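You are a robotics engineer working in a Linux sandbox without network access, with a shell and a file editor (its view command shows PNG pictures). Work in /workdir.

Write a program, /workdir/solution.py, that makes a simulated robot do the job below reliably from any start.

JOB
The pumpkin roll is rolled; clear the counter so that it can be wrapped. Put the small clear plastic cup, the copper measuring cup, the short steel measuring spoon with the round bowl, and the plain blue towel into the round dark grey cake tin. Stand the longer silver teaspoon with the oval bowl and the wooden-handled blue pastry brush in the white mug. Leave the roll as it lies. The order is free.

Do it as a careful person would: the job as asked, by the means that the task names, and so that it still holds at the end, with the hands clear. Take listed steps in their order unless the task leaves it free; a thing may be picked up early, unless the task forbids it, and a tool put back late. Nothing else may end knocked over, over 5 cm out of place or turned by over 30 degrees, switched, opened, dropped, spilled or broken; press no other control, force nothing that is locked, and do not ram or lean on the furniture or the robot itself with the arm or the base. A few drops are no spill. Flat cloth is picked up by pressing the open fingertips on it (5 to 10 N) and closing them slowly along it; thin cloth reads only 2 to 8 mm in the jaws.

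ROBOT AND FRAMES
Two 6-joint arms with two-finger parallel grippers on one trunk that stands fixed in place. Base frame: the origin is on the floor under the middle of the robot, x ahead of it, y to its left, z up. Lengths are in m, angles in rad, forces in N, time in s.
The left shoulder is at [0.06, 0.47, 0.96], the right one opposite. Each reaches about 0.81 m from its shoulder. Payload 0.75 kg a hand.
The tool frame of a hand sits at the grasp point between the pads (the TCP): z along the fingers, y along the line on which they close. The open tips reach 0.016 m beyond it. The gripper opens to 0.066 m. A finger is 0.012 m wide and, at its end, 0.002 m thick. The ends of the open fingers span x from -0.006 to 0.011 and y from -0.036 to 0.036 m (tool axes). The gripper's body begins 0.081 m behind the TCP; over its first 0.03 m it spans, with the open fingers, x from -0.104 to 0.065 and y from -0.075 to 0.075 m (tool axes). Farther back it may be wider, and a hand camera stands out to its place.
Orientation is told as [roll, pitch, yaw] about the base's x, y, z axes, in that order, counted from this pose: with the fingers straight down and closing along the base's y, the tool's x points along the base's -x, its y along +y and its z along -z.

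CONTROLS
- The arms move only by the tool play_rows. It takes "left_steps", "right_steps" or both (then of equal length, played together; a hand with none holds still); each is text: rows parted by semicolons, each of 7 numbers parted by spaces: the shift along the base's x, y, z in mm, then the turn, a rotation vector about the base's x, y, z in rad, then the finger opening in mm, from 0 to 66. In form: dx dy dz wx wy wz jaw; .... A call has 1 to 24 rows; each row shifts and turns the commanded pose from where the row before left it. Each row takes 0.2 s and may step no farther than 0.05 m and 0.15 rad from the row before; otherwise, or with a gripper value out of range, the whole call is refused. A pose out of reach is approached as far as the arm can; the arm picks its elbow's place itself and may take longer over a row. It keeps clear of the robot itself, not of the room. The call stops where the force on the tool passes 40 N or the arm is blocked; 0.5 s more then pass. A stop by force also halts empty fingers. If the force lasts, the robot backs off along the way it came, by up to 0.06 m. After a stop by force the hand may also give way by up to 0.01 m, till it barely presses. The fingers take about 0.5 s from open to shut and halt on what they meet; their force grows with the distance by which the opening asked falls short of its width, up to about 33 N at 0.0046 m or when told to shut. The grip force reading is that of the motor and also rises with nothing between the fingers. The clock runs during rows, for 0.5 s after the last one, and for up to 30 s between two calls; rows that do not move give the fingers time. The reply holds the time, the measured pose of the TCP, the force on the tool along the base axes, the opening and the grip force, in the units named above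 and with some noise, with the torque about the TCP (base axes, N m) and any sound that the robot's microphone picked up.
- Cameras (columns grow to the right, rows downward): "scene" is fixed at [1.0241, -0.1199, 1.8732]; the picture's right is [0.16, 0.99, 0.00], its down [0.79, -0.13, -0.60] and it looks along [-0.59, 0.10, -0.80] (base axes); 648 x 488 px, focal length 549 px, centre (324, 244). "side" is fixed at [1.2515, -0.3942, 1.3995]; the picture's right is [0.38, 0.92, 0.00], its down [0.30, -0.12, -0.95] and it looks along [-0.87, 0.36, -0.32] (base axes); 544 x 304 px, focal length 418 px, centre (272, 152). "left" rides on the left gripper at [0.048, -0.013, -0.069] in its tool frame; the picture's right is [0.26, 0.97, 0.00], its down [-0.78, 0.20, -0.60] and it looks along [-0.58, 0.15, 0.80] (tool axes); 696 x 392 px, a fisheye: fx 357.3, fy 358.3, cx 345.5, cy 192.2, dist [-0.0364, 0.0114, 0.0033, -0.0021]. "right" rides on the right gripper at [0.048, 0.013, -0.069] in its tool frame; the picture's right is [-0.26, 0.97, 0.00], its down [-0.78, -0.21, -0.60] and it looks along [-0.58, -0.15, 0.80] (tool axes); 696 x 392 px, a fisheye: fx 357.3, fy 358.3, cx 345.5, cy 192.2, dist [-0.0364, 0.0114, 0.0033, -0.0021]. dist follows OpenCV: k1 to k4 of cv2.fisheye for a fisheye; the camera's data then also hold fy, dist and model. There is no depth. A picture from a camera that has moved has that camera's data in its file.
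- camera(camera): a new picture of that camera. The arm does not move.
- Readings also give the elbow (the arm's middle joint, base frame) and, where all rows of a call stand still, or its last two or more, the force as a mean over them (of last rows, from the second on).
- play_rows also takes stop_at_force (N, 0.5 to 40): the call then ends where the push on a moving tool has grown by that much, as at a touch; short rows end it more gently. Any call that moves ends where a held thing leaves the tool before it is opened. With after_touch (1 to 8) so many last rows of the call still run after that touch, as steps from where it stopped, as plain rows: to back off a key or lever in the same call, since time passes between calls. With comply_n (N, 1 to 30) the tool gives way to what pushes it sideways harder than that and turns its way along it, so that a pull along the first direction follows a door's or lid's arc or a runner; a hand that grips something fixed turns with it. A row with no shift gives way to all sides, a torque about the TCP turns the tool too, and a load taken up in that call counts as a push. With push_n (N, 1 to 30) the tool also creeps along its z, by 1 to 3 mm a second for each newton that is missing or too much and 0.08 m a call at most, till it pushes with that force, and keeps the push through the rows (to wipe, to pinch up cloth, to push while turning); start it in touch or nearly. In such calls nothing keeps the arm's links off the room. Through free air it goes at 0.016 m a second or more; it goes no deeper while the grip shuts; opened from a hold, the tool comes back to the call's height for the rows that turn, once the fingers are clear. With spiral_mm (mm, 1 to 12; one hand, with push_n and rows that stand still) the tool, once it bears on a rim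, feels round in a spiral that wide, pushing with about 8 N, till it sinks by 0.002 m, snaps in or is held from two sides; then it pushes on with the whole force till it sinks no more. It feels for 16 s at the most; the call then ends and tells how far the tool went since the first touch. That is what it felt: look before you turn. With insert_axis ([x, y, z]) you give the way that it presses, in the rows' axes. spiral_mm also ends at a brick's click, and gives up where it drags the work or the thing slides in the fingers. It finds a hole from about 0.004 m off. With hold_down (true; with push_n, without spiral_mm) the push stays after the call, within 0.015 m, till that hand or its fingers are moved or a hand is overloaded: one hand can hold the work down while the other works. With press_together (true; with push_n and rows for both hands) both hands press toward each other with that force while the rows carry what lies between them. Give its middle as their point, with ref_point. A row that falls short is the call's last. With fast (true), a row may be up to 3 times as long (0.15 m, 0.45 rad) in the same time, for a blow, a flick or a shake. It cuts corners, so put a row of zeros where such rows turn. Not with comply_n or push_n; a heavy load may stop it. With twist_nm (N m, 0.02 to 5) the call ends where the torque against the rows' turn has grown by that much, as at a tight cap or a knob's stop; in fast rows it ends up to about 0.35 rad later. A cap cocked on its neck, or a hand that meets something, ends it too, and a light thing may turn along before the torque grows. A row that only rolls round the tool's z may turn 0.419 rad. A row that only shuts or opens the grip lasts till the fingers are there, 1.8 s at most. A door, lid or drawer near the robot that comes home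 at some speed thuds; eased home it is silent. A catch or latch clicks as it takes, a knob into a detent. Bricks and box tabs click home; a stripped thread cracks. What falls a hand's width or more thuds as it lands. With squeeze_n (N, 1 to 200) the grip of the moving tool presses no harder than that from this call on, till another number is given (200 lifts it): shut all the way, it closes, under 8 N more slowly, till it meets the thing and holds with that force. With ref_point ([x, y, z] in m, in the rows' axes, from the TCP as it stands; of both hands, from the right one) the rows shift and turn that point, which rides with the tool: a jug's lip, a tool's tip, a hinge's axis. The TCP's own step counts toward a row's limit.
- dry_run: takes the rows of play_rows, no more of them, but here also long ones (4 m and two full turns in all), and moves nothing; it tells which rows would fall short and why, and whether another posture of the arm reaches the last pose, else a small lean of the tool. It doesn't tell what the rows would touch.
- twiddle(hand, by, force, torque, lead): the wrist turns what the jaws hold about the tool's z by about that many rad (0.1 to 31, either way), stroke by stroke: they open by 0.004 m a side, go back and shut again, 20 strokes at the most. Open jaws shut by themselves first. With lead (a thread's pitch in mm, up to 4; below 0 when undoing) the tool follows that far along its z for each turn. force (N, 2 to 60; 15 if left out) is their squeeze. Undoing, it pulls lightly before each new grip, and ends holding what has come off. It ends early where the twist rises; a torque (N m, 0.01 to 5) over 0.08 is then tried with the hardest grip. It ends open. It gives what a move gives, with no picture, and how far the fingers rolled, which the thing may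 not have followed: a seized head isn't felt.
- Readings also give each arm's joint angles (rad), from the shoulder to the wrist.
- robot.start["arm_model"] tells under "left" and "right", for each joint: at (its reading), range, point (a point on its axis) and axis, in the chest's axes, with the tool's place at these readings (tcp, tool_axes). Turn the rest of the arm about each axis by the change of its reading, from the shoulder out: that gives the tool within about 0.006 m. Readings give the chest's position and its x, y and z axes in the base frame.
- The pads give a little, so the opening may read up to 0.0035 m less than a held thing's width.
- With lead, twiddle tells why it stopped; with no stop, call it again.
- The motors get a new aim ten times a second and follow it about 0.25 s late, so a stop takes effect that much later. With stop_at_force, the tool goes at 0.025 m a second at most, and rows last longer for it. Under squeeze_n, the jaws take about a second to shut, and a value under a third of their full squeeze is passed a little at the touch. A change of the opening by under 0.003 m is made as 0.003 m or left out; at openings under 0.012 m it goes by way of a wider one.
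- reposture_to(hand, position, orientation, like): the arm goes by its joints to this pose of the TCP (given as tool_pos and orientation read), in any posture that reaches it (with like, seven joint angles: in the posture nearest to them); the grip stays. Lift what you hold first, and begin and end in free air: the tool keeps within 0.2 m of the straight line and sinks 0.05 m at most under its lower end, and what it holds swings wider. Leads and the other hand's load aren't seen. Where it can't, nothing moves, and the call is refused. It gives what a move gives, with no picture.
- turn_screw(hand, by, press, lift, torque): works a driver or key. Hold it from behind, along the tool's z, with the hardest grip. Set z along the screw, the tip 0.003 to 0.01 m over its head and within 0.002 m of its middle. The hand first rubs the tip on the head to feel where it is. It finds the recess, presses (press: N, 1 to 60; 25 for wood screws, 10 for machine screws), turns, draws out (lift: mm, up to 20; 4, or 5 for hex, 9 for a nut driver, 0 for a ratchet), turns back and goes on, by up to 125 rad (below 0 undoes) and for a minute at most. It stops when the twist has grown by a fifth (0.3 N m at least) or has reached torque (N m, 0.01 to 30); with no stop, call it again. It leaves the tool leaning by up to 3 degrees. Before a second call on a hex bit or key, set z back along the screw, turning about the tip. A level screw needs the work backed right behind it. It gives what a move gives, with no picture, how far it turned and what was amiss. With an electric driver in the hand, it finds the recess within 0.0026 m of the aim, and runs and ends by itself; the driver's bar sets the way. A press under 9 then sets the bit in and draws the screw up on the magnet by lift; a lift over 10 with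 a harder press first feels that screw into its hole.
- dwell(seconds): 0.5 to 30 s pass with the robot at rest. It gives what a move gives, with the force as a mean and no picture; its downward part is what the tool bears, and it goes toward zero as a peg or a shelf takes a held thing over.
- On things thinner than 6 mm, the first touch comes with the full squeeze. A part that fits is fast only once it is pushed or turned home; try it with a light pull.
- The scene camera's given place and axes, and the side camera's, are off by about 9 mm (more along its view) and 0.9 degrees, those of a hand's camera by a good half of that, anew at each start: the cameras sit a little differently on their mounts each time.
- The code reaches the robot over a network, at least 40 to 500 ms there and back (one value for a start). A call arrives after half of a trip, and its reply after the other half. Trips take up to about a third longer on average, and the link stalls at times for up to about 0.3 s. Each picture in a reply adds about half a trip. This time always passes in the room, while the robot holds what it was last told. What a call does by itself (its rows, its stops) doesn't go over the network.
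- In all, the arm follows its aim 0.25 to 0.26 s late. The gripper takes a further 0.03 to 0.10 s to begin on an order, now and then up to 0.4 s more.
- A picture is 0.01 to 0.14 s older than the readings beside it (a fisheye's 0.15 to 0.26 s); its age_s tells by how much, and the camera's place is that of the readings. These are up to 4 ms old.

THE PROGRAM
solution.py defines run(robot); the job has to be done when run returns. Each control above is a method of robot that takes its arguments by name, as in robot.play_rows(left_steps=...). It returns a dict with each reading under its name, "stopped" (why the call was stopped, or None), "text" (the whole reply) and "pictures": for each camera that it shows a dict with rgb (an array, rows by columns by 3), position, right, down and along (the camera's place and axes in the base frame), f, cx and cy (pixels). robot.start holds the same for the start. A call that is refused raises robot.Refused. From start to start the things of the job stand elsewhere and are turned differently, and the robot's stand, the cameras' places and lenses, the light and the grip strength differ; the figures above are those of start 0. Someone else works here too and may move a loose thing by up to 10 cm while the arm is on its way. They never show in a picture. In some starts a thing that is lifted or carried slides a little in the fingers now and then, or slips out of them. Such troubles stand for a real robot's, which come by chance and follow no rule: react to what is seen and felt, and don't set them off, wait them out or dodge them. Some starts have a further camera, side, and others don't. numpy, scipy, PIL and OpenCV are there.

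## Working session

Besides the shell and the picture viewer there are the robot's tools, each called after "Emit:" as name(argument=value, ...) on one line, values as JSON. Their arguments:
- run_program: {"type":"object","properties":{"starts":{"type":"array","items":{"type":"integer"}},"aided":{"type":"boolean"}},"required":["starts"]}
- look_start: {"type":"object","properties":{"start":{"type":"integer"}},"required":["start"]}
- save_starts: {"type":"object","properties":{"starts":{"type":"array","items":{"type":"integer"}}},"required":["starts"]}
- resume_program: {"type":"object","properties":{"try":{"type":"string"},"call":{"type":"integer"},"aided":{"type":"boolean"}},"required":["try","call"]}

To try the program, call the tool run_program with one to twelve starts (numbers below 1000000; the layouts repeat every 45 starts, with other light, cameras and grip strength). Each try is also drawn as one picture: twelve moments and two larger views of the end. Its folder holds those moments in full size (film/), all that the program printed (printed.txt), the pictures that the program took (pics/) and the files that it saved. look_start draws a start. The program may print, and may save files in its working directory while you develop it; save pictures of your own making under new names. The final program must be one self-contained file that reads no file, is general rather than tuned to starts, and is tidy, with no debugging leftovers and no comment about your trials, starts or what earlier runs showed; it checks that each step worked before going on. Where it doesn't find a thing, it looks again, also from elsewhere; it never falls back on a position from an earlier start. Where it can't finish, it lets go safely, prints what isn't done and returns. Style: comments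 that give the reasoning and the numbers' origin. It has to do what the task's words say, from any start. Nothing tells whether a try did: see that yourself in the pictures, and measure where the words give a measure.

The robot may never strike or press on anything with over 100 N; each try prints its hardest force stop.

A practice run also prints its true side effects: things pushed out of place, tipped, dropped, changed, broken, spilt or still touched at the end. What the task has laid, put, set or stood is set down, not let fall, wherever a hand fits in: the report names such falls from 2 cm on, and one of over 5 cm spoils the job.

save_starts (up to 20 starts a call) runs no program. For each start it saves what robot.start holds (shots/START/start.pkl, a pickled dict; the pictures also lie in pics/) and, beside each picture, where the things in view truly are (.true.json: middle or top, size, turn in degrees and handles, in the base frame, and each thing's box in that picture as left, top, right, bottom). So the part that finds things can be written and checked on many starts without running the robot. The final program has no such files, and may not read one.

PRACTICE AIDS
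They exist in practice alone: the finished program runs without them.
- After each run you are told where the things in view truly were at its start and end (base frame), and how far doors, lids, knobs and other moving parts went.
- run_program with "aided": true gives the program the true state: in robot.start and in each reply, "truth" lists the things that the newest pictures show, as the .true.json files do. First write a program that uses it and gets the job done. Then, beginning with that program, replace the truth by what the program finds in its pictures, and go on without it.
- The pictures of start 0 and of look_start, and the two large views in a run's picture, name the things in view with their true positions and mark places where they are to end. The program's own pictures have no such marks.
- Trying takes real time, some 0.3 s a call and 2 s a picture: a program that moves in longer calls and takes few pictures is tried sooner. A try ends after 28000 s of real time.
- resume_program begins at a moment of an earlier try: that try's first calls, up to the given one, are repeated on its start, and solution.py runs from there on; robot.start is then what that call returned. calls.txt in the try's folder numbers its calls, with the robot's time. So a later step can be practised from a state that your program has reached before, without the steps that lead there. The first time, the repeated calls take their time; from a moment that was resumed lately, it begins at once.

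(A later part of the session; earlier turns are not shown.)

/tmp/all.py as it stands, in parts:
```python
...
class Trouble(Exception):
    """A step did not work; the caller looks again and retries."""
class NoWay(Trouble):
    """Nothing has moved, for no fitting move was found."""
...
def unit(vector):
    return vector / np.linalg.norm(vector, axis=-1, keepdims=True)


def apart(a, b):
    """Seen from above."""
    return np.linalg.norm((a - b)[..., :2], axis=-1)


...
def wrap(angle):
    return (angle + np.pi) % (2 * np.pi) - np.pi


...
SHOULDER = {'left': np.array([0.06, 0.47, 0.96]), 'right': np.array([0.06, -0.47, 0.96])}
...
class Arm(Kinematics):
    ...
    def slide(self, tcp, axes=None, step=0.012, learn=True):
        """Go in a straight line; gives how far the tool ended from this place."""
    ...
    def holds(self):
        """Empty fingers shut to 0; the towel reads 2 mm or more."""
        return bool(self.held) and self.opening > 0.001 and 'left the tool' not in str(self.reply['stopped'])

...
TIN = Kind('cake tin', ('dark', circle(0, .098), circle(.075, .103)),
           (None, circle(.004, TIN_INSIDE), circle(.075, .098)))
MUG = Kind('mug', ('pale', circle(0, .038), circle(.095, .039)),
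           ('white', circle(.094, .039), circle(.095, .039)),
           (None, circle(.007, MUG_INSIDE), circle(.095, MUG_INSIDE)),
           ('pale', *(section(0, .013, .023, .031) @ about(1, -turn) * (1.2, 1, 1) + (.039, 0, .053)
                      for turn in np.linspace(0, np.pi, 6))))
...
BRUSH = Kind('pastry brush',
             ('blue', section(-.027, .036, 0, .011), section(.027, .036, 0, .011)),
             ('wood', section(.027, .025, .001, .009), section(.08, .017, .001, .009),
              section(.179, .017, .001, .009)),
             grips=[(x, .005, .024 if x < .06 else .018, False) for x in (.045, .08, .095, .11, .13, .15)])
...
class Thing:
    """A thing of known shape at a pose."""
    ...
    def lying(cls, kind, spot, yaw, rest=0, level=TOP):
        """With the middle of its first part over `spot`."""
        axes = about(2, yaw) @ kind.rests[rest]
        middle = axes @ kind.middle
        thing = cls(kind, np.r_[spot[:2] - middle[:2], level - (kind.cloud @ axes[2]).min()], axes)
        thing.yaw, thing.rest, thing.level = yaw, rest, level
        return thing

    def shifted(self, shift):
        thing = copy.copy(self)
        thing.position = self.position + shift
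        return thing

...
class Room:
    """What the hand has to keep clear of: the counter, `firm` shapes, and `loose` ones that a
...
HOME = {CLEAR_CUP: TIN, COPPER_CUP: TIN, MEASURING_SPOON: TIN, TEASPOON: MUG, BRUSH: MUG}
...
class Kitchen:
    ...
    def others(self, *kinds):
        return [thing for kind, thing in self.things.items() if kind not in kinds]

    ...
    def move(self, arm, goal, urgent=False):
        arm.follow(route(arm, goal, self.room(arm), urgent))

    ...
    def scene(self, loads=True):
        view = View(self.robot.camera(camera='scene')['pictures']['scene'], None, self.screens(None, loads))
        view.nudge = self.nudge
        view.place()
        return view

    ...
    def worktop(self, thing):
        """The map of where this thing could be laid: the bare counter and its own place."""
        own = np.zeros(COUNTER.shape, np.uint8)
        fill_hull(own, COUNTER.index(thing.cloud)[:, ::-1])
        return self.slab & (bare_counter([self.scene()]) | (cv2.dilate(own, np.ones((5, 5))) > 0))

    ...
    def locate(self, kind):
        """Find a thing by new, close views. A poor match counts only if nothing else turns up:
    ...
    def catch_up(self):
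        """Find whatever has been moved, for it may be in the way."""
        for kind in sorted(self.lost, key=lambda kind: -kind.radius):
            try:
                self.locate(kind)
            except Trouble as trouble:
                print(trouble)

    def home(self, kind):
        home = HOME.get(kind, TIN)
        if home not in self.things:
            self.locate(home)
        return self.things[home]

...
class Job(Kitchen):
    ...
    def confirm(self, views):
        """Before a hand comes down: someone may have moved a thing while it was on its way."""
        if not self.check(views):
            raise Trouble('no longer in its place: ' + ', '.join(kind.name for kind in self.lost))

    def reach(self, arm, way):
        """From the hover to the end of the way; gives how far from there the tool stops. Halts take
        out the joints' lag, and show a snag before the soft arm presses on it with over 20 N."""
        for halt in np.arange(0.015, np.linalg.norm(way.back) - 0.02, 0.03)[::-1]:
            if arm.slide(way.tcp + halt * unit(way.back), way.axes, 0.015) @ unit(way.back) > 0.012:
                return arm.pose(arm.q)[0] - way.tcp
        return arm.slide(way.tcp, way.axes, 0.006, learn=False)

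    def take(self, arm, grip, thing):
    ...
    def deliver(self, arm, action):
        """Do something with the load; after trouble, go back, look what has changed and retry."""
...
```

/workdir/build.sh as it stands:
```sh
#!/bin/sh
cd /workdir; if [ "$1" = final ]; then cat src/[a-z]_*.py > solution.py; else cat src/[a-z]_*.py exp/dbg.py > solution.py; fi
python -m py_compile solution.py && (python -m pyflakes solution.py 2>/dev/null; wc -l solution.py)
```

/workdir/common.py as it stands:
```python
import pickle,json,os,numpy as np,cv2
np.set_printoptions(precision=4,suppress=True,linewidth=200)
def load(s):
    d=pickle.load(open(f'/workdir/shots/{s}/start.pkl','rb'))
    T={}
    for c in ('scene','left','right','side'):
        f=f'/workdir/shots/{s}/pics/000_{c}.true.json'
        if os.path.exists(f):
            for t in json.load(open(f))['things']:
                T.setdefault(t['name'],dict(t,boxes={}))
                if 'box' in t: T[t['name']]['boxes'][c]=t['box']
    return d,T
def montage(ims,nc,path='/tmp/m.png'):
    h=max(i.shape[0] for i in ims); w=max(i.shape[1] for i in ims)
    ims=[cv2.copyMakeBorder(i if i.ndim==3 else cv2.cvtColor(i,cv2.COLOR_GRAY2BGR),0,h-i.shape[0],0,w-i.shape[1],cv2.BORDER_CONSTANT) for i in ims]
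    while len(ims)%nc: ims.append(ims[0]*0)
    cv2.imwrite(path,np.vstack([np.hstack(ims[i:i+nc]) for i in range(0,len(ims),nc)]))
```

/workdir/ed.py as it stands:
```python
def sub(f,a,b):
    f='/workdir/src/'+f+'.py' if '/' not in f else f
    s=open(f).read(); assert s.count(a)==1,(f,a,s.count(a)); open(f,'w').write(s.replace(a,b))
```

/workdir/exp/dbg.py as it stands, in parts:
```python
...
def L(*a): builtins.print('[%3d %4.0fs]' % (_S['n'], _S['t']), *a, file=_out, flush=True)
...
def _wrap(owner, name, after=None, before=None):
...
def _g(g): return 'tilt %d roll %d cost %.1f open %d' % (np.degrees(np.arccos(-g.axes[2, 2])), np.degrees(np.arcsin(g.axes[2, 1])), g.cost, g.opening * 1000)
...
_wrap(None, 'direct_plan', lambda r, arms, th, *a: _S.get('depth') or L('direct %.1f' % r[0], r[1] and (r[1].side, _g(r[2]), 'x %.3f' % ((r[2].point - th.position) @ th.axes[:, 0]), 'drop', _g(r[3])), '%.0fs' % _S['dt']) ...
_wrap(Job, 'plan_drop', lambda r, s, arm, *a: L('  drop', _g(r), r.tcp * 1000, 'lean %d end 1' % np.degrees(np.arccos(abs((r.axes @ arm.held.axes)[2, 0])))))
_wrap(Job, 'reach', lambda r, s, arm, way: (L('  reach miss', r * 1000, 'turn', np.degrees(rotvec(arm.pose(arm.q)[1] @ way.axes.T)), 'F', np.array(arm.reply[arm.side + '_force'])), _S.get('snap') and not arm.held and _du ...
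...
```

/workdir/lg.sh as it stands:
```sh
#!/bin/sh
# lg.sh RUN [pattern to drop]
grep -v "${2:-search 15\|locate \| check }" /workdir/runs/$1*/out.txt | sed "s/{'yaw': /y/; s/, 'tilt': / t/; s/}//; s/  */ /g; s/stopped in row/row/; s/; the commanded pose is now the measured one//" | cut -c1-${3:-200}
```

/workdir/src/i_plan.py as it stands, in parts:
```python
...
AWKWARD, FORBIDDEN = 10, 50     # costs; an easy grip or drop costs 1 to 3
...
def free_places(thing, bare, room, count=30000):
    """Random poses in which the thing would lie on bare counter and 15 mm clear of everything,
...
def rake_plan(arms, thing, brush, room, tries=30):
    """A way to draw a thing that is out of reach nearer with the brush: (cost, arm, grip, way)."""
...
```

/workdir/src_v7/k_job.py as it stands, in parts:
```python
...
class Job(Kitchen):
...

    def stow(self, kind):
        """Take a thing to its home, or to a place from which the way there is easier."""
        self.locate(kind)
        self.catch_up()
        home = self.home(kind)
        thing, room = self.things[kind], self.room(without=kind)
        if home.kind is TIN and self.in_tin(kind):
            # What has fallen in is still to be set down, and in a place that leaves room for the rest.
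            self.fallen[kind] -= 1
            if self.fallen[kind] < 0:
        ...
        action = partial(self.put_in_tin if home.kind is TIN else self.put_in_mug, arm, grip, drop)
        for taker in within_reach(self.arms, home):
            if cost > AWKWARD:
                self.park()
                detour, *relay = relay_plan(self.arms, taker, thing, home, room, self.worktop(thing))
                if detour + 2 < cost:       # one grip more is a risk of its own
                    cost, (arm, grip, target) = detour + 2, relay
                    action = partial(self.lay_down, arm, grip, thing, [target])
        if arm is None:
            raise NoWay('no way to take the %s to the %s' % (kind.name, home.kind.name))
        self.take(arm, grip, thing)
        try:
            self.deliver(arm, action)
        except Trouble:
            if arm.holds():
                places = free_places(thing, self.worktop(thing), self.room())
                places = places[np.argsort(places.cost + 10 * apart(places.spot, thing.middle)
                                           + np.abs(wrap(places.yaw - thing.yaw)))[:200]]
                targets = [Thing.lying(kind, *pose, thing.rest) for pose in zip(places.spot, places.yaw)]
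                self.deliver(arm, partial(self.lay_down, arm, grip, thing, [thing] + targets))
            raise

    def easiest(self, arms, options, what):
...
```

```bash
cd /workdir && grep -h "^\[.*\(direct\|relay\)" runs/03[2-4]*/out.txt | awk '{for(i=1;i<=NF;i++) if($i=="direct"||$i=="relay") print $i, $(i+1)}' | sort -k1,1 -k2,2g | awk '{a[$1]=a[$1]" "$2} END{for(k in a) print k, a[k]}' | fold -w 220; ./lg.sh 034_start21 'search \| check \|locate ' 175 | head -40
```

```text
relay  2.3 2.4 2.5 2.6 2.8 3.1 3.5 3.6 3.8 4.0 4.5 4.7 5.1 5.9 6.0 6.2 6.9 9.5 9.8 11.0 11.9 12.4 17.3 17.7 18.4 19.9 20.6 inf inf inf inf inf inf inf inf
direct  1.6 1.7 1.7 1.8 1.8 1.9 2.2 2.4 2.4 2.5 2.8 2.9 3.0 3.0 3.1 3.2 3.3 3.3 3.3 3.5 3.6 3.6 3.7 3.7 3.8 3.8 3.8 3.8 3.9 4.0 4.0 4.0 4.0 4.1 4.1 4.2 4.2 4.4 4.5 4.5 4.5 4.7 4.7 4.9 4.9 5.0 5.2 5.2 5.2 5.3 5.3 5.5 5.6 
5.7 5.9 6.0 6.0 6.1 6.2 6.2 6.2 6.4 6.6 6.8 6.9 7.2 7.3 7.3 8.1 8.7 9.6 11.2 14.1 14.9 15.4 15.7 17.7 18.1 18.8 32.5 50.0 inf inf inf inf inf inf inf inf inf inf inf inf inf inf inf inf inf inf inf inf
[ 50 87s] calibrate True 15 7s
[ 50 87s] towel (array([620.2, 411.7, 910. ]), 316.52) [0.619, 0.41, 0.912]
[ 50 87s] === stow clear cup
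[ 68 146s] direct inf None 0s
[ 70 153s] relay inf None 0s
[ 70 153s] PRINT no way to take the clear cup to the cake tin
[ 70 153s] === stow copper cup
[ 77 164s] direct inf None 0s
[ 79 169s] relay inf None 0s
[ 79 169s] PRINT no way to take the copper cup to the cake tin
[ 79 169s] === stow measuring spoon
[ 86 179s] direct inf None 0s
[ 88 185s] relay 5.9 ('right', 'tilt 48 roll 0 cost 2.0 open 55', 'measuring spoon [530.1 -4.4 917. ] yaw 113 rest 0') 4s
[ 95 200s] reach miss [ 0.2 -0.3 0. ] turn [ 0.2 0.1 -0.3] F [-20.6 -18.4 0.4]
[ 96 201s] shut opening 33.7 grip 28.4
[ 99 206s] lifted opening 33.7
[103 212s] reach miss [ 1. -0.4 1.3] turn [ 0.3 -0.3 -0.1] F [-7.8 -7.5 3.2]
[103 212s] let go at opening 33.7
[105 216s] === stow measuring spoon
[113 228s] direct 3.0 ('left', 'tilt 39 roll 0 cost 1.0 open 55', 'x 0.000', 'drop', 'tilt 39 roll 0 cost 1.9 open 48') 1s
[120 244s] PRINT no longer in its place: measuring spoon
[120 244s] let go at opening 56.1
[121 247s] let go at opening 55.8
[122 248s] === stow measuring spoon
[131 263s] direct 11.2 ('left', 'tilt 56 roll 0 cost 9.1 open 55', 'x 0.000', 'drop', 'tilt 43 roll 0 cost 2.1 open 48') 0s
[133 271s] relay 6.9 ('right', 'tilt 49 roll 0 cost 2.7 open 55', 'measuring spoon [536.6 -27.5 917. ] yaw 130 rest 0') 5s
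[140 286s] reach miss [1. 1.2 1.2] turn [ 0.4 -0. -0.2] F [-19.4 -12. -0.5]
[141 287s] shut opening 32.3 grip 29.0
[144 292s] lifted opening 32.3
[148 297s] reach miss [ 0.4 -1.1 0.6] turn [-0. -0.2 0.2] F [4.9 2.2 4.1]
[148 297s] let go at opening 32.3
[150 300s] === stow measuring spoon
[158 312s] direct 3.3 ('left', 'tilt 42 roll 0 cost 1.3 open 55', 'x 0.000', 'drop', 'tilt 40 roll 0 cost 1.9 open 48') 1s
[167 333s] reach miss [-1.1 -0.1 0.2] turn [ 0.1 0.1 -0.2] F [-18.2 18.6 -0.2]
[168 335s] shut opening 35.0 grip 28.9
[171 339s] lifted opening 35.0
[171 339s] drop tilt 42 roll 0 cost 1.6 open 48 [656.4 168.5 936.5] lean 89 end 1
[177 349s] reach miss [ 0.3 0.5 -0.9] turn [ 0.1 0.1 -0.2] F [ 2.5 -0.8 5.3]
[177 349s] let go at opening 35.0
[184 360s] === stow teaspoon
```

```bash
cd /workdir && python - <<'EOF'
from ed import sub
sub('k_job', '''    def stow(self, kind):
''', '''    def put_back(self, arm, grip, thing):
        """Lay the held thing where it lay, or as near to that as there is room."""
        places = free_places(thing, self.worktop(thing), self.room())
        places = places[np.argsort(places.cost + 10 * apart(places.spot, thing.middle)
                                   + np.abs(wrap(places.yaw - thing.yaw)))[:200]]
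        targets = [Thing.lying(thing.kind, *pose, thing.rest) for pose in zip(places.spot, places.yaw)]
        self.deliver(arm, partial(self.lay_down, arm, grip, thing, [thing] + targets))

    def rake(self, kind):
        """Draw a thing nearer with the brush, and put that back."""
        self.locate(BRUSH)
        self.catch_up()
        thing, brush = self.things[kind], self.things[BRUSH]
        room = Room([self.clutter] + self.others(*HOME), self.others(kind, BRUSH, TIN, MUG))
        _, arm, grip, way = rake_plan(self.arms, thing, brush, room)
        if arm is None:
            raise NoWay('no way to draw the %s nearer' % kind.name)
        self.take(arm, grip, brush)
        try:
            self.move(arm, way.q[-1])
            self.confirm([self.scene()])
            if np.linalg.norm(self.reach(arm, way)) > 0.012:
                raise Trouble('the brush did not get behind the %s' % kind.name)
            self.things[kind] = thing.shifted(way.stroke - 0.008 * unit(way.stroke))
            self.lost.add(kind)
            arm.slide(way.tcp + way.stroke, way.axes, 0.008, learn=False)
            # It lets go of the thing before it rises, so as not to tip it.
            clear = way.tcp + way.stroke - 0.015 * unit(way.stroke)
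            arm.slide(clear, way.axes)
            arm.slide(clear + way.back, way.axes)
        finally:
            if arm.holds():
                self.put_back(arm, grip, brush)

    def stow(self, kind):
''')
sub('k_job', '''        if arm is None:
            raise NoWay('no way to take the %s to the %s' % (kind.name, home.kind.name))
''', '''        far = min(apart(thing.middle, shoulder) for shoulder in SHOULDER.values()) > 0.72
        if cost > 2 * AWKWARD and far and kind is not BRUSH and BRUSH not in self.stowed:
            with suppress(NoWay):
                return self.rake(kind)
        if arm is None:
            raise NoWay('no way to take the %s to the %s' % (kind.name, home.kind.name))
''')
sub('k_job', '''                places = free_places(thing, self.worktop(thing), self.room())
                places = places[np.argsort(places.cost + 10 * apart(places.spot, thing.middle)
                                           + np.abs(wrap(places.yaw - thing.yaw)))[:200]]
                targets = [Thing.lying(kind, *pose, thing.rest) for pose in zip(places.spot, places.yaw)]
                self.deliver(arm, partial(self.lay_down, arm, grip, thing, [thing] + targets))
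            raise
''', '''                self.put_back(arm, grip, thing)
            raise
''')
sub('/workdir/exp/dbg.py', "_wrap(Job, 'plan_drop'", """_wrap(None, 'rake_plan', lambda r, arms, th, b, room: L('rake %.1f' % r[0], r[1] and (r[1].side, _g(r[2]), 'x %.3f' % ((r[2].point - b.position) @ b.axes[:, 0]), _g(r[3]), r[3].tcp * 1000, r[3].stroke * 1000), '%.0fs' % _S['dt']))
_wrap(Job, 'put_back', None, lambda s, arm, g, th: L('  put back', th.kind.name, 'F', np.array(arm.reply[arm.side + '_force'])))
_wrap(Job, 'plan_drop'""")
EOF
./build.sh
```

```text
2323 solution.py
```

```bash
cd /workdir && python - <<'EOF'
from ed import sub
sub('k_job', '''    def rake(self, kind):
        """Draw a thing nearer with the brush, and put that back."""
        self.locate(BRUSH)
        self.catch_up()
        thing, brush = self.things[kind], self.things[BRUSH]
        room = Room([self.clutter] + self.others(*HOME), self.others(kind, BRUSH, TIN, MUG))
        _, arm, grip, way = rake_plan(self.arms, thing, brush, room)
        if arm is None:
            raise NoWay('no way to draw the %s nearer' % kind.name)
        self.take(arm, grip, brush)
''', '''    def rake(self, arm, grip, way, thing):
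        """Draw a thing nearer with the brush, and put that back."""
        kind, brush = thing.kind, self.things[BRUSH]
        self.take(arm, grip, brush)
''')
sub('k_job', '''        if cost > 2 * AWKWARD and far and kind is not BRUSH and BRUSH not in self.stowed:
            with suppress(NoWay):
                return self.rake(kind)
''', '''        if cost > 2 * AWKWARD and far and BRUSH in set(self.things) - self.stowed - {kind}:
            room = Room([self.clutter] + self.others(*HOME), self.others(kind, BRUSH, TIN, MUG))
            detour, *raking = rake_plan(self.arms, thing, self.things[BRUSH], room)
            if detour + AWKWARD < cost:
                return self.rake(*raking, thing)
''')
EOF
./build.sh
```

```text
2319 solution.py
```

Emit:
run_program(starts=[21,30,66], aided=true)

```text
start 21: the program ran to its end; ended at 1132 s after 584 calls; force stops 0; side effects: none; picture: runs/035_start21/film.png
truly, at the start (base frame, m): small clear cup middle [0.695, 0.017, 0.936], turned 132.0 degrees; cake tin middle [0.605, 0.2, 0.947], turned 90.0 degrees; copper measuring cup middle [0.718, -0.021, 0.925], turned 78.0 degrees; steel measuring spoon middle [0.6, 0.034, 0.917], turned 90.0 degrees; plain tea towel middle [0.619, 0.41, 0.912], its own corners [[0.721, 0.329, 0.91], [0.722, 0.335, 0.912], [0.714, 0.333, 0.914], [0.712, 0.331, 0.916]], 26% lying open; teaspoon middle [0.458, 0.035, 0.917], turned 90.0 degrees; mug middle [0.721, -0.184, 0.957], turned 121.0 degrees; pastry brush middle [0.53, -0.09, 0.916], turned 180.0 degrees; pumpkin roll middle [0.63, 0.581, 0.945]
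truly, at the end (base frame, m): small clear cup middle [0.65, 0.158, 0.931], turned 30.0 degrees; cake tin middle [0.605, 0.2, 0.947], turned 90.0 degrees; copper measuring cup middle [0.631, 0.237, 0.929], turned 100.0 degrees; steel measuring spoon middle [0.566, 0.22, 0.921], turned 124.0 degrees; plain tea towel middle [0.602, 0.162, 0.949], its own corners [[0.624, 0.171, 0.917], [0.618, 0.179, 0.914], [0.613, 0.175, 0.919], [0.582, 0.215, 0.929]], 8% lying open; teaspoon middle [0.706, -0.216, 0.986], turned 40.0 degrees; mug middle [0.721, -0.184, 0.957], turned 121.0 degrees; pastry brush middle [0.759, -0.182, 1.015], turned -152.0 degrees; dial middle [0.66, -0.41, 0.958], turned to 0.0 degrees (shut 0.0, open 355.0); pumpkin roll middle [0.63, 0.581, 0.945]; kitchen timer middle [0.66, -0.41, 0.927], turned 100.0 degrees
truly, parts that move: dial turns from 0 (shut) to 355 (open) degrees: 0 at the start, 0 to 0 on the way, 0 at the end; kitchen scale tare button slides from 0 (shut) to 2 (open) mm: -0 at the start, -0 to -0 on the way, -0 at the end
the copper cup slides in the fingers
the copper cup slides in the fingers
the copper cup slides in the fingers
the copper cup slides in the fingers
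The counter is cleared.

start 30: the program ran to its end; ended at 898 s after 373 calls; force stops 0; side effects: none; picture: runs/035_start30/film.png
truly, at the start (base frame, m): small clear cup middle [0.645, 0.167, 0.936], turned 132.0 degrees; cake tin middle [0.555, 0.35, 0.947], turned 90.0 degrees; copper measuring cup middle [0.668, 0.129, 0.925], turned 78.0 degrees; steel measuring spoon middle [0.55, 0.184, 0.917], turned 90.0 degrees; plain tea towel middle [0.569, 0.56, 0.912], its own corners [[0.671, 0.479, 0.91], [0.672, 0.485, 0.912], [0.664, 0.483, 0.914], [0.662, 0.481, 0.916]], 26% lying open; teaspoon middle [0.448, 0.144, 0.917], turned -175.0 degrees; mug middle [0.657, -0.061, 0.957], turned 112.0 degrees; pastry brush middle [0.534, 0.047, 0.916], turned -176.0 degrees; stand mixer speed dial middle [0.675, -0.617, 1.198], turned to 0.0 degrees (shut 0.0, open 120.0); dial middle [0.61, -0.26, 0.958], turned to 0.0 degrees (shut 0.0, open 355.0); kitchen timer middle [0.61, -0.26, 0.927], turned 100.0 degrees
truly, at the end (base frame, m): small clear cup middle [0.626, 0.341, 0.938], turned -174.0 degrees; cake tin middle [0.555, 0.35, 0.947], turned 90.0 degrees; copper measuring cup middle [0.539, 0.298, 0.929], turned 11.0 degrees; steel measuring spoon middle [0.556, 0.396, 0.921], turned -162.0 degrees; plain tea towel middle [0.555, 0.362, 0.933], its own corners [[0.524, 0.343, 0.915], [0.533, 0.339, 0.916], [0.548, 0.345, 0.919], [0.545, 0.338, 0.915]], 11% lying open; teaspoon middle [0.655, -0.093, 0.975], turned 98.0 degrees; mug middle [0.657, -0.061, 0.957], turned 112.0 degrees; pastry brush middle [0.634, -0.088, 1.007], turned 19.0 degrees; dial middle [0.61, -0.26, 0.958], turned to 0.0 degrees (shut 0.0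, open 355.0); kitchen timer middle [0.61, -0.26, 0.927], turned 100.0 degrees; stand mixer speed dial middle [0.675, -0.617, 1.198], turned to 0.0 degrees (shut 0.0, open 120.0)
truly, parts that move: stand mixer speed dial turns from 0 (shut) to 120 (open) degrees: 0 at the start, 0 to 0 on the way, 0 at the end; dial turns from 0 (shut) to 355 (open) degrees: 0 at the start, 0 to 0 on the way, 0 at the end; kitchen scale tare button slides from 0 (shut) to 2 (open) mm: -0 at the start, -0 to -0 on the way, -0 at the end; stand mixer head turns from 0 (shut) to 50 (open) degrees: -0 at the start, -0 to -0 on the way, -0 at the end
the left arm stopped: stopped in row 4 (left hand): the held thing left the tool; the commanded pose is now the measured one
The counter is cleared.

start 66: the program ran to its end; ended at 1034 s after 463 calls; force stops 0; side effects: none; picture: runs/035_start66/film.png
truly, at the start (base frame, m): small clear cup middle [0.695, 0.017, 0.936], turned 132.0 degrees; cake tin middle [0.605, 0.2, 0.947], turned 90.0 degrees; copper measuring cup middle [0.718, -0.021, 0.925], turned 78.0 degrees; steel measuring spoon middle [0.6, 0.034, 0.917], turned 90.0 degrees; plain tea towel middle [0.619, 0.41, 0.912], its own corners [[0.721, 0.329, 0.91], [0.722, 0.335, 0.912], [0.714, 0.333, 0.914], [0.712, 0.331, 0.916]], 26% lying open; teaspoon middle [0.458, 0.035, 0.917], turned 90.0 degrees; mug middle [0.721, -0.184, 0.957], turned 121.0 degrees; pastry brush middle [0.53, -0.09, 0.916], turned 180.0 degrees; pumpkin roll middle [0.63, 0.581, 0.945]
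truly, at the end (base frame, m): small clear cup middle [0.65, 0.158, 0.931], turned 52.0 degrees; cake tin middle [0.605, 0.2, 0.947], turned 90.0 degrees; copper measuring cup middle [0.613, 0.231, 0.929], turned 124.0 degrees; steel measuring spoon middle [0.574, 0.191, 0.917], turned 117.0 degrees; plain tea towel middle [0.629, 0.196, 0.947], its own corners [[0.645, 0.189, 0.921], [0.64, 0.183, 0.914], [0.63, 0.182, 0.914], [0.625, 0.186, 0.914]], 11% lying open; teaspoon middle [0.746, -0.191, 0.979], turned -151.0 degrees; mug middle [0.721, -0.184, 0.957], turned 121.0 degrees; pastry brush middle [0.583, -0.063, 0.916], turned -150.0 degrees; dial middle [0.66, -0.41, 0.958], turned to 0.0 degrees (shut 0.0, open 355.0); pumpkin roll middle [0.63, 0.581, 0.945]; kitchen timer middle [0.66, -0.41, 0.927], turned 100.0 degrees
truly, parts that move: dial turns from 0 (shut) to 355 (open) degrees: 0 at the start, 0 to 0 on the way, 0 at the end; kitchen scale tare button slides from 0 (shut) to 2 (open) mm: -0 at the start, -0 to -0 on the way, -0 at the end
the clear cup slides in the fingers
no way to take the pastry brush to the mug
no way to take the pastry brush to the mug
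no way to take the pastry brush to the mug
Not put away: pastry brush
```

```bash
cd /workdir && ./lg.sh 035_start21 'search \| check \|locate ' 200 | head -90
```

```text
[ 50 89s] calibrate True 15 6s
[ 50 89s] towel (array([620.7, 412.6, 910. ]), 317.44) [0.619, 0.41, 0.912]
[ 50 89s] === stow clear cup
[ 58 127s] direct inf None 0s
[ 61 136s] relay inf None 0s
[ 61 136s] rake 6.8 ('right', 'tilt 30 roll 0 cost 0.7 open 44', 'x 0.045', 'tilt 79 roll -46 cost 5.7 open 24', array([ 676.8, -73.9, 1006.7]), array([-86.7, 24.3, 0. ])) 7s
[ 68 153s] reach miss [0.3 1.1 1.6] turn [-0.2 -0.4 0. ] F [ 4.6 7.3 11.9]
[ 69 154s] shut opening 22.8 grip 28.9
[ 72 158s] lifted opening 22.8
[ 77 168s] reach miss [-0.7 0.2 3.7] turn [ 0.4 -0.2 0.1] F [-6.3 -5.5 4.7]
[ 80 175s] put back pastry brush F [ 0.9 2. -8.4]
[ 86 185s] reach miss [-0.6 -1. 1.3] turn [-0.3 -0.1 0.1] F [1.8 2.1 6.7]
[ 86 185s] let go at opening 22.8
[ 88 189s] === stow clear cup
[106 223s] direct inf None 0s
[108 230s] relay 13.3 ('right', 'tilt 59 roll 13 cost 6.3 open 66', 'clear cup [522. -21.9 929.8] yaw -44 rest 2') 7s
[115 248s] reach miss [ 1.7 -1. 0.5] turn [-0.4 -0.3 -0.2] F [-21.7 -17.2 0.8]
[116 250s] shut opening 47.3 grip 6.4
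[119 255s] lifted opening 46.9
[123 262s] reach miss [ 1.2 -0.8 0.7] turn [ 0. 0.1 -0.3] F [4.5 1.3 5.6]
[123 262s] let go at opening 46.6
[125 266s] === stow clear cup
[133 279s] direct 5.1 ('left', 'tilt 48 roll -7 cost 3.0 open 66', 'x 0.000', 'drop', 'tilt 42 roll -6 cost 2.1 open 62') 1s
[142 299s] reach miss [-0.7 -0.6 0.6] turn [ 0.1 -0. 0. ] F [ 2.3 -2.6 6.5]
[143 301s] shut opening 46.2 grip 7.7
[146 306s] lifted opening 45.9
[146 306s] drop tilt 43 roll -6 cost 1.9 open 62 [648.5 166.9 941.2] lean 75 end 1
[152 316s] reach miss [-0.9 -0.1 -1.5] turn [ 0.2 0.2 -0.2] F [ 1. -2.3 5.8]
[152 316s] let go at opening 45.9
[159 326s] === stow copper cup
[166 334s] direct inf None 0s
[168 340s] relay inf None 0s
[168 340s] rake 5.8 ('right', 'tilt 27 roll 0 cost 0.6 open 44', 'x 0.045', 'tilt 78 roll -32 cost 5.1 open 24', array([ 706.1, -124.1, 1025.8]), array([-88.2, 55.6, 0. ])) 8s
[175 358s] reach miss [-0.1 -0.4 2.1] turn [-0.4 -0.2 -0.1] F [ 2.8 4. 11.6]
[176 360s] shut opening 23.5 grip 29.4
[179 364s] lifted opening 23.5
[184 376s] reach miss [ 1. -0.4 1.7] turn [-0.4 -0.2 0.3] F [1.9 1.5 4.1]
[187 383s] put back pastry brush F [ 3.6 0.8 -8.8]
[193 393s] reach miss [-0.5 -0. 0.5] turn [-0.2 -0.2 0.2] F [ 5. 5.5 10.4]
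[193 393s] let go at opening 23.5
[195 397s] === stow copper cup
[205 414s] direct inf None 0s
[208 423s] relay 24.0 ('right', 'tilt 60 roll 13 cost 10.3 open 66', 'copper cup [515.7 -28.7 925. ] yaw -3 rest 0') 7s
[208 423s] rake 4.4 ('right', 'tilt 35 roll 0 cost 0.8 open 44', 'x 0.045', 'tilt 76 roll -36 cost 3.3 open 24', array([ 615.3, -62.2, 1017.9]), array([-38.1, 23.8, 0. ])) 9s
[215 448s] reach miss [0.7 0.2 2.6] turn [-0.2 -0.4 0.3] F [ 3.8 8. 11.8]
[216 449s] shut opening 23.5 grip 29.0
[219 454s] lifted opening 23.5
[223 463s] reach miss [-0. 0.5 1.5] turn [-0.2 -0.1 0.3] F [1.2 1.3 4.8]
[226 468s] put back pastry brush F [ 1.2 2.5 -7.7]
[231 477s] reach miss [ 0.8 -0.7 0.9] turn [-0.1 -0.2 0.2] F [2.1 2.1 5.4]
[231 477s] let go at opening 23.5
[233 480s] === stow copper cup
[242 496s] direct inf None 1s
[244 502s] relay 23.0 ('right', 'tilt 58 roll 12 cost 8.6 open 66', 'copper cup [523.7 -34.1 925. ] yaw -14 rest 0') 6s
[251 519s] reach miss [ 0.6 -1.4 5.4] turn [-0.3 -0.3 -0. ] F [-20. -21.9 2.6]
[252 521s] shut opening 53.4 grip 4.9
[256 527s] PRINT the copper cup slides in the fingers
[256 527s] === stow copper cup
[264 540s] direct inf None 0s
[266 546s] relay 19.7 ('right', 'tilt 56 roll 14 cost 6.7 open 66', 'copper cup [510.3 -2.6 925. ] yaw 92 rest 0') 8s
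[273 565s] reach miss [ 0. -0.2 6. ] turn [-0.2 -0.3 0.1] F [-20.6 -23.1 2.1]
[274 567s] shut opening 53.7 grip 4.5
[278 572s] PRINT the copper cup slides in the fingers
[278 572s] === stow copper cup
[285 584s] direct inf None 0s
[287 590s] relay 17.4 ('right', 'tilt 51 roll 10 cost 5.4 open 66', 'copper cup [520.2 -29. 925. ] yaw 85 rest 0') 6s
[294 607s] reach miss [0.5 0.4 5.7] turn [ 0.1 -0.5 0. ] F [-22.4 -22.1 0.5]
[295 608s] shut opening 52.7 grip 4.3
[298 613s] lifted opening 52.4
[302 621s] reach miss [ 0.4 -0.8 3.1] turn [ 0.3 -0.4 -0. ] F [-4.6 -4.5 5.4]
[302 621s] let go at opening 52.4
[304 624s] === stow measuring spoon
[312 636s] direct inf None 1s
[315 646s] relay 14.9 ('right', 'tilt 41 roll 0 cost 3.5 open 55', 'measuring spoon [518.5 55.7 917. ] yaw 114 rest 0') 6s
[322 662s] reach miss [-0.1 -0.7 0.3] turn [-0.1 0.2 -0.3] F [-18.5 -16.3 -0.4]
[323 663s] shut opening 34.7 grip 28.8
[326 668s] lifted opening 34.7
[330 674s] reach miss [ 0.5 0. -0.4] turn [-0.2 -0.2 -0. ] F [-1. -2.5 2.6]
[330 674s] let go at opening 34.7
[332 677s] === stow measuring spoon
[340 689s] direct 7.9 ('left', 'tilt 30 roll 0 cost 2.6 open 55', 'x 0.000', 'drop', 'tilt 22 roll 0 cost 5.4 open 48') 1s
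[350 713s] reach miss [1. 1.3 0.9] turn [-0. 0.3 0.4] F [ 0.3 -1.6 5.2]
[351 714s] shut opening 34.7 grip 28.9
[354 719s] lifted opening 34.7
[354 719s] drop tilt 21 roll 0 cost 5.0 open 48 [582.1 201.8 937.3] lean 83 end 1
[360 728s] reach miss [-1.1 0.4 0.1] turn [0. 0.2 0.3] F [0.4 0.7 5.2]
[360 728s] let go at opening 34.7
[367 737s] === stow teaspoon
[374 745s] direct 3.1 ('right', 'tilt 31 roll 0 cost 1.5 open 27', 'x 0.100', 'drop', 'tilt 65 roll -2 cost 1.6 open 31') 1s
[383 764s] reach miss [-0.5 0.4 1.4] turn [-0.2 -0.2 0.4] F [4.1 2.3 9.7]
```

```bash
cd /workdir && ./lg.sh 035_start66 'search \| check \|locate ' 200 | grep -v "reach miss\|lifted\|shut open\|let go"
```

```text
[ 50 98s] calibrate True 15 6s
[ 50 98s] towel (array([621.3, 411.9, 910. ]), 321.44) [0.619, 0.41, 0.912]
[ 50 98s] === stow clear cup
[ 68 161s] direct inf None 0s
[ 70 168s] relay inf None 0s
[ 70 168s] rake 7.8 ('right', 'tilt 23 roll 0 cost 0.6 open 44', 'x 0.045', 'tilt 79 roll 53 cost 6.8 open 24', array([610.5, 47.2, 999.2]), array([-61.7, -80.4, 0. ])) 7s
[ 89 214s] put back pastry brush F [ 0.4 1.7 -8.6]
[ 96 229s] === stow clear cup
[105 246s] direct inf None 0s
[107 252s] relay 19.0 ('right', 'tilt 54 roll -16 cost 13.4 open 66', 'clear cup [521.6 -6.5 929.8] yaw -53 rest 8') 6s
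[107 252s] rake 7.1 ('right', 'tilt 24 roll 0 cost 0.6 open 44', 'x 0.045', 'tilt 67 roll -43 cost 6.4 open 24', array([ 659.3, -145.5, 1017.1]), array([-90.2, 40.9, 0. ])) 8s
[125 301s] put back pastry brush F [ 0.3 1.1 -8.8]
[132 316s] === stow clear cup
[142 336s] direct 6.7 ('left', 'tilt 55 roll -10 cost 4.5 open 66', 'x -0.000', 'drop', 'tilt 43 roll -9 cost 2.3 open 59') 1s
[156 368s] PRINT the clear cup slides in the fingers
[157 370s] === stow clear cup
[164 382s] direct 5.1 ('left', 'tilt 50 roll -8 cost 3.2 open 64', 'x -0.000', 'drop', 'tilt 45 roll -7 cost 1.9 open 56') 1s
[175 405s] drop tilt 43 roll -7 cost 1.9 open 56 [652.1 165.2 940.3] lean 64 end 1
[189 430s] === stow copper cup
[196 440s] direct inf None 0s
[198 448s] relay inf None 0s
[198 448s] rake 4.9 ('right', 'tilt 43 roll 0 cost 1.1 open 44', 'x 0.045', 'tilt 79 roll 33 cost 3.2 open 24', array([ 675.2, -38.9, 1012.7]), array([-61.9, -77.6, 0. ])) 9s
[218 497s] put back pastry brush F [ 9.4 3.4 -6.3]
[225 512s] === stow copper cup
[234 527s] direct inf None 0s
[236 533s] relay 13.2 ('right', 'tilt 47 roll 8 cost 3.4 open 66', 'copper cup [522.6 -12.7 925. ] yaw 88 rest 0') 7s
[253 571s] === stow copper cup
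[260 582s] direct 9.1 ('left', 'tilt 44 roll 5 cost 2.8 open 66', 'x 0.000', 'drop', 'tilt 29 roll 3 cost 6.4 open 66') 2s
[272 610s] drop tilt 33 roll 4 cost 5.4 open 66 [617.9 221.7 942.7] lean 86 end 1
[285 630s] === stow measuring spoon
[292 641s] direct inf None 0s
[294 647s] relay 14.3 ('right', 'tilt 45 roll 0 cost 3.8 open 55', 'measuring spoon [523.3 -19.5 917. ] yaw 115 rest 0') 7s
[311 685s] === stow measuring spoon
[318 697s] direct 8.3 ('left', 'tilt 27 roll -1 cost 2.3 open 28', 'x 0.033', 'drop', 'tilt 16 roll -1 cost 6.0 open 20') 2s
[331 729s] drop tilt 19 roll -1 cost 5.3 open 20 [573.9 202.6 938.2] lean 82 end 1
[344 749s] === stow teaspoon
[351 759s] direct 2.5 ('right', 'tilt 31 roll 0 cost 0.8 open 27', 'x 0.090', 'drop', 'tilt 66 roll -3 cost 1.6 open 31') 0s
[363 784s] drop tilt 64 roll -2 cost 1.5 open 31 [ 700.8 -217.6 1036.3] lean 7 end 1
[366 791s] drop tilt 64 roll -2 cost 1.5 open 31 [ 700.8 -217.6 1036.3] lean 7 end 1
[368 794s] in hand teaspoon [ 718.4 -208.1 1047.8] sc 0.18 seen 0.25 shift [ 0. 0. -0.] turn [-0. 0. 0.] TRUE@368 [ 711. -210. 1094.] y19.0 t96 0s
[376 808s] standing teaspoon [ 731.2 -224. 935.7] sc 0.17 seen 0.24 [ 733.1 -199. 970.1] TRUE@376 [ 746. -191. 979.] y-151.0 t64 1s
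[376 808s] === stow pastry brush
[384 823s] direct inf None 1s
[387 832s] relay inf None 13s
[387 832s] PRINT no way to take the pastry brush to the mug
[387 832s] === audit
[395 860s] === stow pastry brush
[402 872s] direct inf None 0s
[404 878s] relay inf None 13s
[404 878s] PRINT no way to take the pastry brush to the mug
[404 878s] === audit
[412 906s] === stow pastry brush
[419 918s] direct inf None 1s
[421 923s] relay inf None 14s
[421 923s] PRINT no way to take the pastry brush to the mug
[421 923s] === audit
[430 953s] === towel
[437 971s] towel (array([620.6, 411.5, 910. ]), 322.44) [0.619, 0.41, 0.912]
[437 971s] take the towel left tilt 17 roll 0 cost 8.5 open 66 [604.8 408.8 936. ]
[442 980s] towel lies True
[448 1002s] lower the towel into the tin left tilt 40 roll 2 cost 3.3 open 35 [598.5 201.2 975.3]
[462 1028s] towel (array([588.2, 204.2, 985. ]), 82.48) [0.629, 0.196, 0.947]
[463 1034s] PRINT Not put away: pastry brush
[463 1034s] done cpu 173
```

View /workdir/runs/035_start66/film.png

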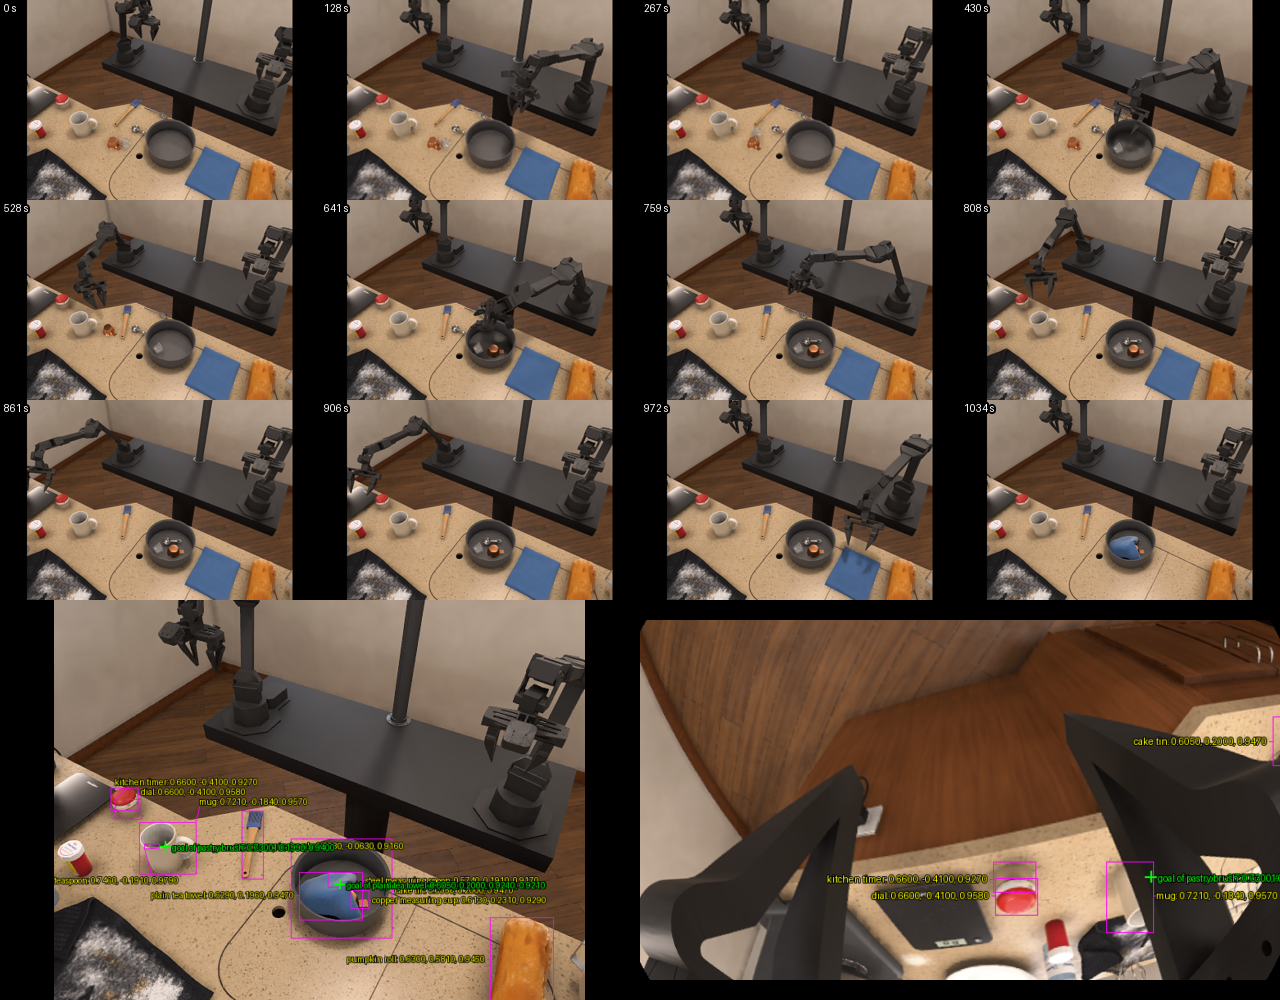

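```bash
cd /workdir && ./lg.sh 035_start21 'search \| check \|locate ' 200 | sed -n '90,200p' | grep -v "lifted\|let go"; ./lg.sh 035_start66 'xxx' 200 | grep "brush" | head -40; cat t_plan.py
```

```text
[383 764s] reach miss [-0.5 0.4 1.4] turn [-0.2 -0.2 0.4] F [4.1 2.3 9.7]
[384 765s] shut opening 8.2 grip 29.5
[387 770s] drop tilt 66 roll -1 cost 1.5 open 31 [ 694.9 -202.6 1045.6] lean 7 end 1
[389 776s] drop tilt 66 roll 0 cost 1.5 open 31 [ 701. -220. 1045.7] lean 7 end 1
[391 780s] in hand teaspoon [ 718.3 -204.6 1048.4] sc 0.26 seen 0.25 shift [-0. 0. -0.] turn [-0. 0. 0.] TRUE@391 [ 711. -211. 1095.] y46.0 t97 0s
[395 786s] reach miss [ 0.3 -0.4 0.6] turn [-0.1 0.3 -0.1] F [2.6 0.1 6. ]
[399 792s] standing teaspoon [ 716.1 -210.6 939.8] sc 0.17 seen 0.34 [ 713. -214.7 982.1] TRUE@399 [ 706. -216. 986.] y40.0 t103 0s
[399 792s] === stow pastry brush
[407 807s] direct inf None 1s
[409 812s] relay 16.1 ('right', 'tilt 42 roll 10 cost 3.9 open 38', 'pastry brush [ 548.4 -126.1 915.5] yaw -60 rest 0') 10s
[416 832s] reach miss [ 0.4 -0.8 3. ] turn [ 0.1 -0.2 0.1] F [0.6 0.2 6. ]
[417 833s] shut opening 16.0 grip 29.3
[424 845s] reach miss [ 0.1 -2.7 0.2] turn [ 0. 0.3 -0.2] F [-19.5 -13.1 -0.6]
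[426 848s] === stow pastry brush
[433 857s] direct 9.5 ('right', 'tilt 15 roll 10 cost 4.8 open 38', 'x 0.095', 'drop', 'tilt 91 roll -3 cost 4.7 open 41') 1s
[440 869s] reach miss [ 0.2 -2.9 1.1] turn [-0.4 0.1 -0.1] F [-10.9 -6. 3.3]
[441 870s] shut opening 15.6 grip 28.6
[444 874s] drop tilt 92 roll -1 cost 3.5 open 41 [ 734.7 -191.9 1049.3] lean 9 end 1
[447 883s] drop tilt 92 roll -1 cost 3.4 open 41 [ 733.6 -192. 1049.3] lean 9 end 1
[449 886s] in hand pastry brush [ 735.6 -194.3 1052.8] sc 0.23 seen 0.28 shift [-0. -0. -0.] turn [-0. 0. 0.] TRUE@449 [ 739. -183. 1124.] y-119.0 t81 0s
[453 893s] reach miss [-0.4 0.8 0.7] turn [ 0.1 0.2 -0.1] F [4. 1.8 3.7]
[457 899s] standing pastry brush [ 739. -188.7 942.9] sc 0.33 seen 0.36 [ 754.3 -181.6 996.6] TRUE@457 [ 759. -182. 1015.] y-152.0 t69 0s
[457 899s] === audit
[467 919s] === stow copper cup
[474 931s] direct 8.6 ('left', 'tilt 35 roll 11 cost 3.5 open 66', 'x 0.000', 'drop', 'tilt 35 roll 10 cost 5.1 open 66') 2s
[483 950s] reach miss [-0.6 -0.8 3. ] turn [-0.1 -0.1 -0.2] F [-12.8 14.8 2. ]
[484 952s] shut opening 53.7 grip 6.9
[488 958s] PRINT the copper cup slides in the fingers
[488 958s] === stow copper cup
[496 971s] direct 9.6 ('left', 'tilt 37 roll 10 cost 3.4 open 66', 'x 0.000', 'drop', 'tilt 37 roll 10 cost 6.2 open 66') 2s
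[503 984s] reach miss [0.7 1.7 4.6] turn [-0. -0.2 0. ] F [-15. 15.8 3. ]
[504 986s] shut opening 53.7 grip 6.6
[508 991s] PRINT the copper cup slides in the fingers
[508 991s] === stow copper cup
[516 1005s] direct 9.8 ('left', 'tilt 49 roll 7 cost 3.2 open 66', 'x 0.000', 'drop', 'tilt 31 roll 5 cost 6.6 open 66') 2s
[524 1021s] reach miss [ 0. -1.4 3.4] turn [-0.4 -0.1 -0. ] F [ 0.7 -5.2 9.6]
[525 1023s] shut opening 53.0 grip 4.5
[528 1027s] drop tilt 33 roll 5 cost 5.9 open 66 [630.6 226.1 945. ] lean 88 end 1
[534 1037s] reach miss [-0.2 1.6 -0.1] turn [ 0. -0. 0.3] F [ 2.1 -0.8 5.6]
[541 1047s] === audit
[550 1061s] === towel
[556 1075s] towel (array([618.5, 412.6, 910. ]), 317.56) [0.619, 0.41, 0.912]
[556 1075s] take the towel left tilt 8 roll 0 cost 8.4 open 66 [595.7 418.4 936. ]
[562 1085s] towel lies True
[568 1103s] lower the towel into the tin left tilt 41 roll 2 cost 3.1 open 35 [608.2 200.3 975.3]
[576 1119s] reach miss [-1. -0.5 -0.6] turn [-0. 0.2 -0. ] F [ 2.8 -0.8 6. ]
[583 1129s] towel (array([590.6, 139.9, 985. ]), 53.28) [0.602, 0.162, 0.949]
[584 1132s] PRINT The counter is cleared.
[584 1132s] done cpu 175
[ 50 98s] search 15 pastry brush [456.5 -89.5 915.5] yaw 0 rest 0 sc 0.49 seen 2.78 ['0.15', '0.15'] TRUE@50 [530. -90. 916.] y180.0 t0 2s
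[ 89 214s] put back pastry brush F [ 0.4 1.7 -8.6]
[125 301s] put back pastry brush F [ 0.3 1.1 -8.8]
[218 497s] put back pastry brush F [ 9.4 3.4 -6.3]
[376 808s] === stow pastry brush
[376 808s] locate pastry brush
[384 823s] search 3 pastry brush [ 520.2 -100. 915.5] yaw 29 rest 0 sc 0.54 seen 2.03 [] TRUE@384 [583. -63. 916.] y-150.0 t0 0s
[387 832s] PRINT no way to take the pastry brush to the mug
[395 860s] === stow pastry brush
[395 860s] locate pastry brush
[402 872s] search 3 pastry brush [ 520.7 -100.5 915.5] yaw 30 rest 0 sc 0.51 seen 2.09 [] TRUE@402 [583. -63. 916.] y-150.0 t0 0s
[404 878s] PRINT no way to take the pastry brush to the mug
[412 906s] === stow pastry brush
[412 906s] locate pastry brush
[419 918s] search 3 pastry brush [ 520.7 -100. 915.5] yaw 29 rest 0 sc 0.51 seen 2.09 [] TRUE@419 [583. -63. 916.] y-150.0 t0 0s
[421 923s] PRINT no way to take the pastry brush to the mug
[463 1034s] PRINT Not put away: pastry brush
from t_col import *
from common import load
class FakeArm(Kinematics):
    def __init__(s,side): super().__init__(side); s.palm=np.vstack(palm_parts(side)); s.opening=OPEN
class FakeCounter:
    def __init__(s,T):
        d=np.array(T['cake tin']['centre'])-(.505,.3,0); p=COUNTER.points()-d
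        x,y=p[...,0],p[...,1]
        s.bare=(x>np.interp(y,[-.15,0.0],[.52,.345])+.016)&(x<.76)&(y>-.26)&(y<.2)
        s.cloud=np.vstack([box((.53,.59),(-.34,-.28),(.91,.96),.01),box((.725,.775),(-.275,-.225),(.91,.99),.01),box((.815,.885),(-.285,-.215),(.91,1.11),.01),box((.4,.66),(.63,.73),(.91,.99),.01)])+d*(1,1,0)
def tl(g): return np.degrees(np.arccos(-g.axes[2,2]))
def describe(g,th): return 'w%d t%d r%d b%.2f'%(g.width*1000,tl(g),np.degrees(np.arcsin(g.axes[2,1])),g.q[:,2].min()-CRANK)
def best_relay(arms,th,home,room,bare):
    best=(np.inf,None,None,None)
    for tk in within_reach(arms,home):
        if best[0]>8:
            r=relay_plan(arms,tk,th,home,room,bare)
            if r[0]<best[0]: best=r
    return best
ORD={'c':'small clear cup','k':'copper measuring cup','s':'steel measuring spoon','t':'teaspoon','b':'pastry brush'}
if __name__=='__main__':
  arms=[FakeArm('left'),FakeArm('right')]
  for s in map(int,sys.argv[2:]):
    d,T=load(s); W={n:truth_thing(n,T[n]) for n in NAMES}; C=FakeCounter(T); extra=[]; o='%2d'%s; t0=time.time()
    if sys.argv[1][0] in 'tb': o+=' mug %.2f %.2f'%tuple(W['mug'].middle[:2]); [W.pop(ORD[k]) for k in 'cks']
    for key in sys.argv[1]:
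        n=ORD[key]; th=W.pop(n); home=W['mug' if key in 'tb' else 'cake tin']
        room=Room([*W.values(),Field(C.cloud,.008)],extra)
        cost,arm,g,w=direct_plan(arms,th,home,room); o+=' | %s %.1f '%(key,cost)
        if arm: o+=arm.side[0]+' '+describe(g,th)+' d%.1f'%w.cost
        if cost>float(os.environ.get("TH",8)):
            c2,a2,g2,target=best_relay(arms,th,home,room,C.bare); o+=' REL %.1f'%c2
            if a2 and c2+1<cost:
                o+=' %s %s>'%(a2.side[0],describe(g2,th)); th=target; cost,arm,g,w=direct_plan(arms,th,home,room)
                if arm: o+=arm.side[0]+' '+describe(g,th)
        if arm:
            held=th.seen_from(g.tcp,g.axes); put=held.carried(w.tcp,w.axes)
            if home.kind is MUG:
                u=put.axes[:,0]; ax=home.middle*(1,1,0); f=put.world(np.array([put.kind.span[0],0,.005]))-ax; dr=unit(u*(1,1,0)); fall=np.sqrt(max(.031**2-np.cross(f,dr)[2]**2,0))-f@dr
                out=unit(min(ax-list(SHOULDER.values()),key=np.linalg.norm)*(1,1,0)); B=np.array([out,np.cross(UP,out)])
                o+=' f%s t%s'%((B@f*1000).round().astype(int),(B@(f+fall*dr)*1000).round().astype(int))
                if key=='t':
                    ang=np.arctan(fall/.085)-np.arccos(u[2]); Rm=rot(ang*np.cross(UP,dr)); put=Thing(put.kind,ax+f+Rm@(put.position-ax-f),Rm@put.axes)
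                extra.append(put); o+=' [%d t%d %.0f]'%(np.degrees(np.arccos(u[2])),tl(w),1000*Room(extra[:-1]).least(put.cloud[None])[0])
            else: extra.append(put)
        else: W[n]=th
    print(o,'%.0fs'%(time.time()-t0),flush=True)
```

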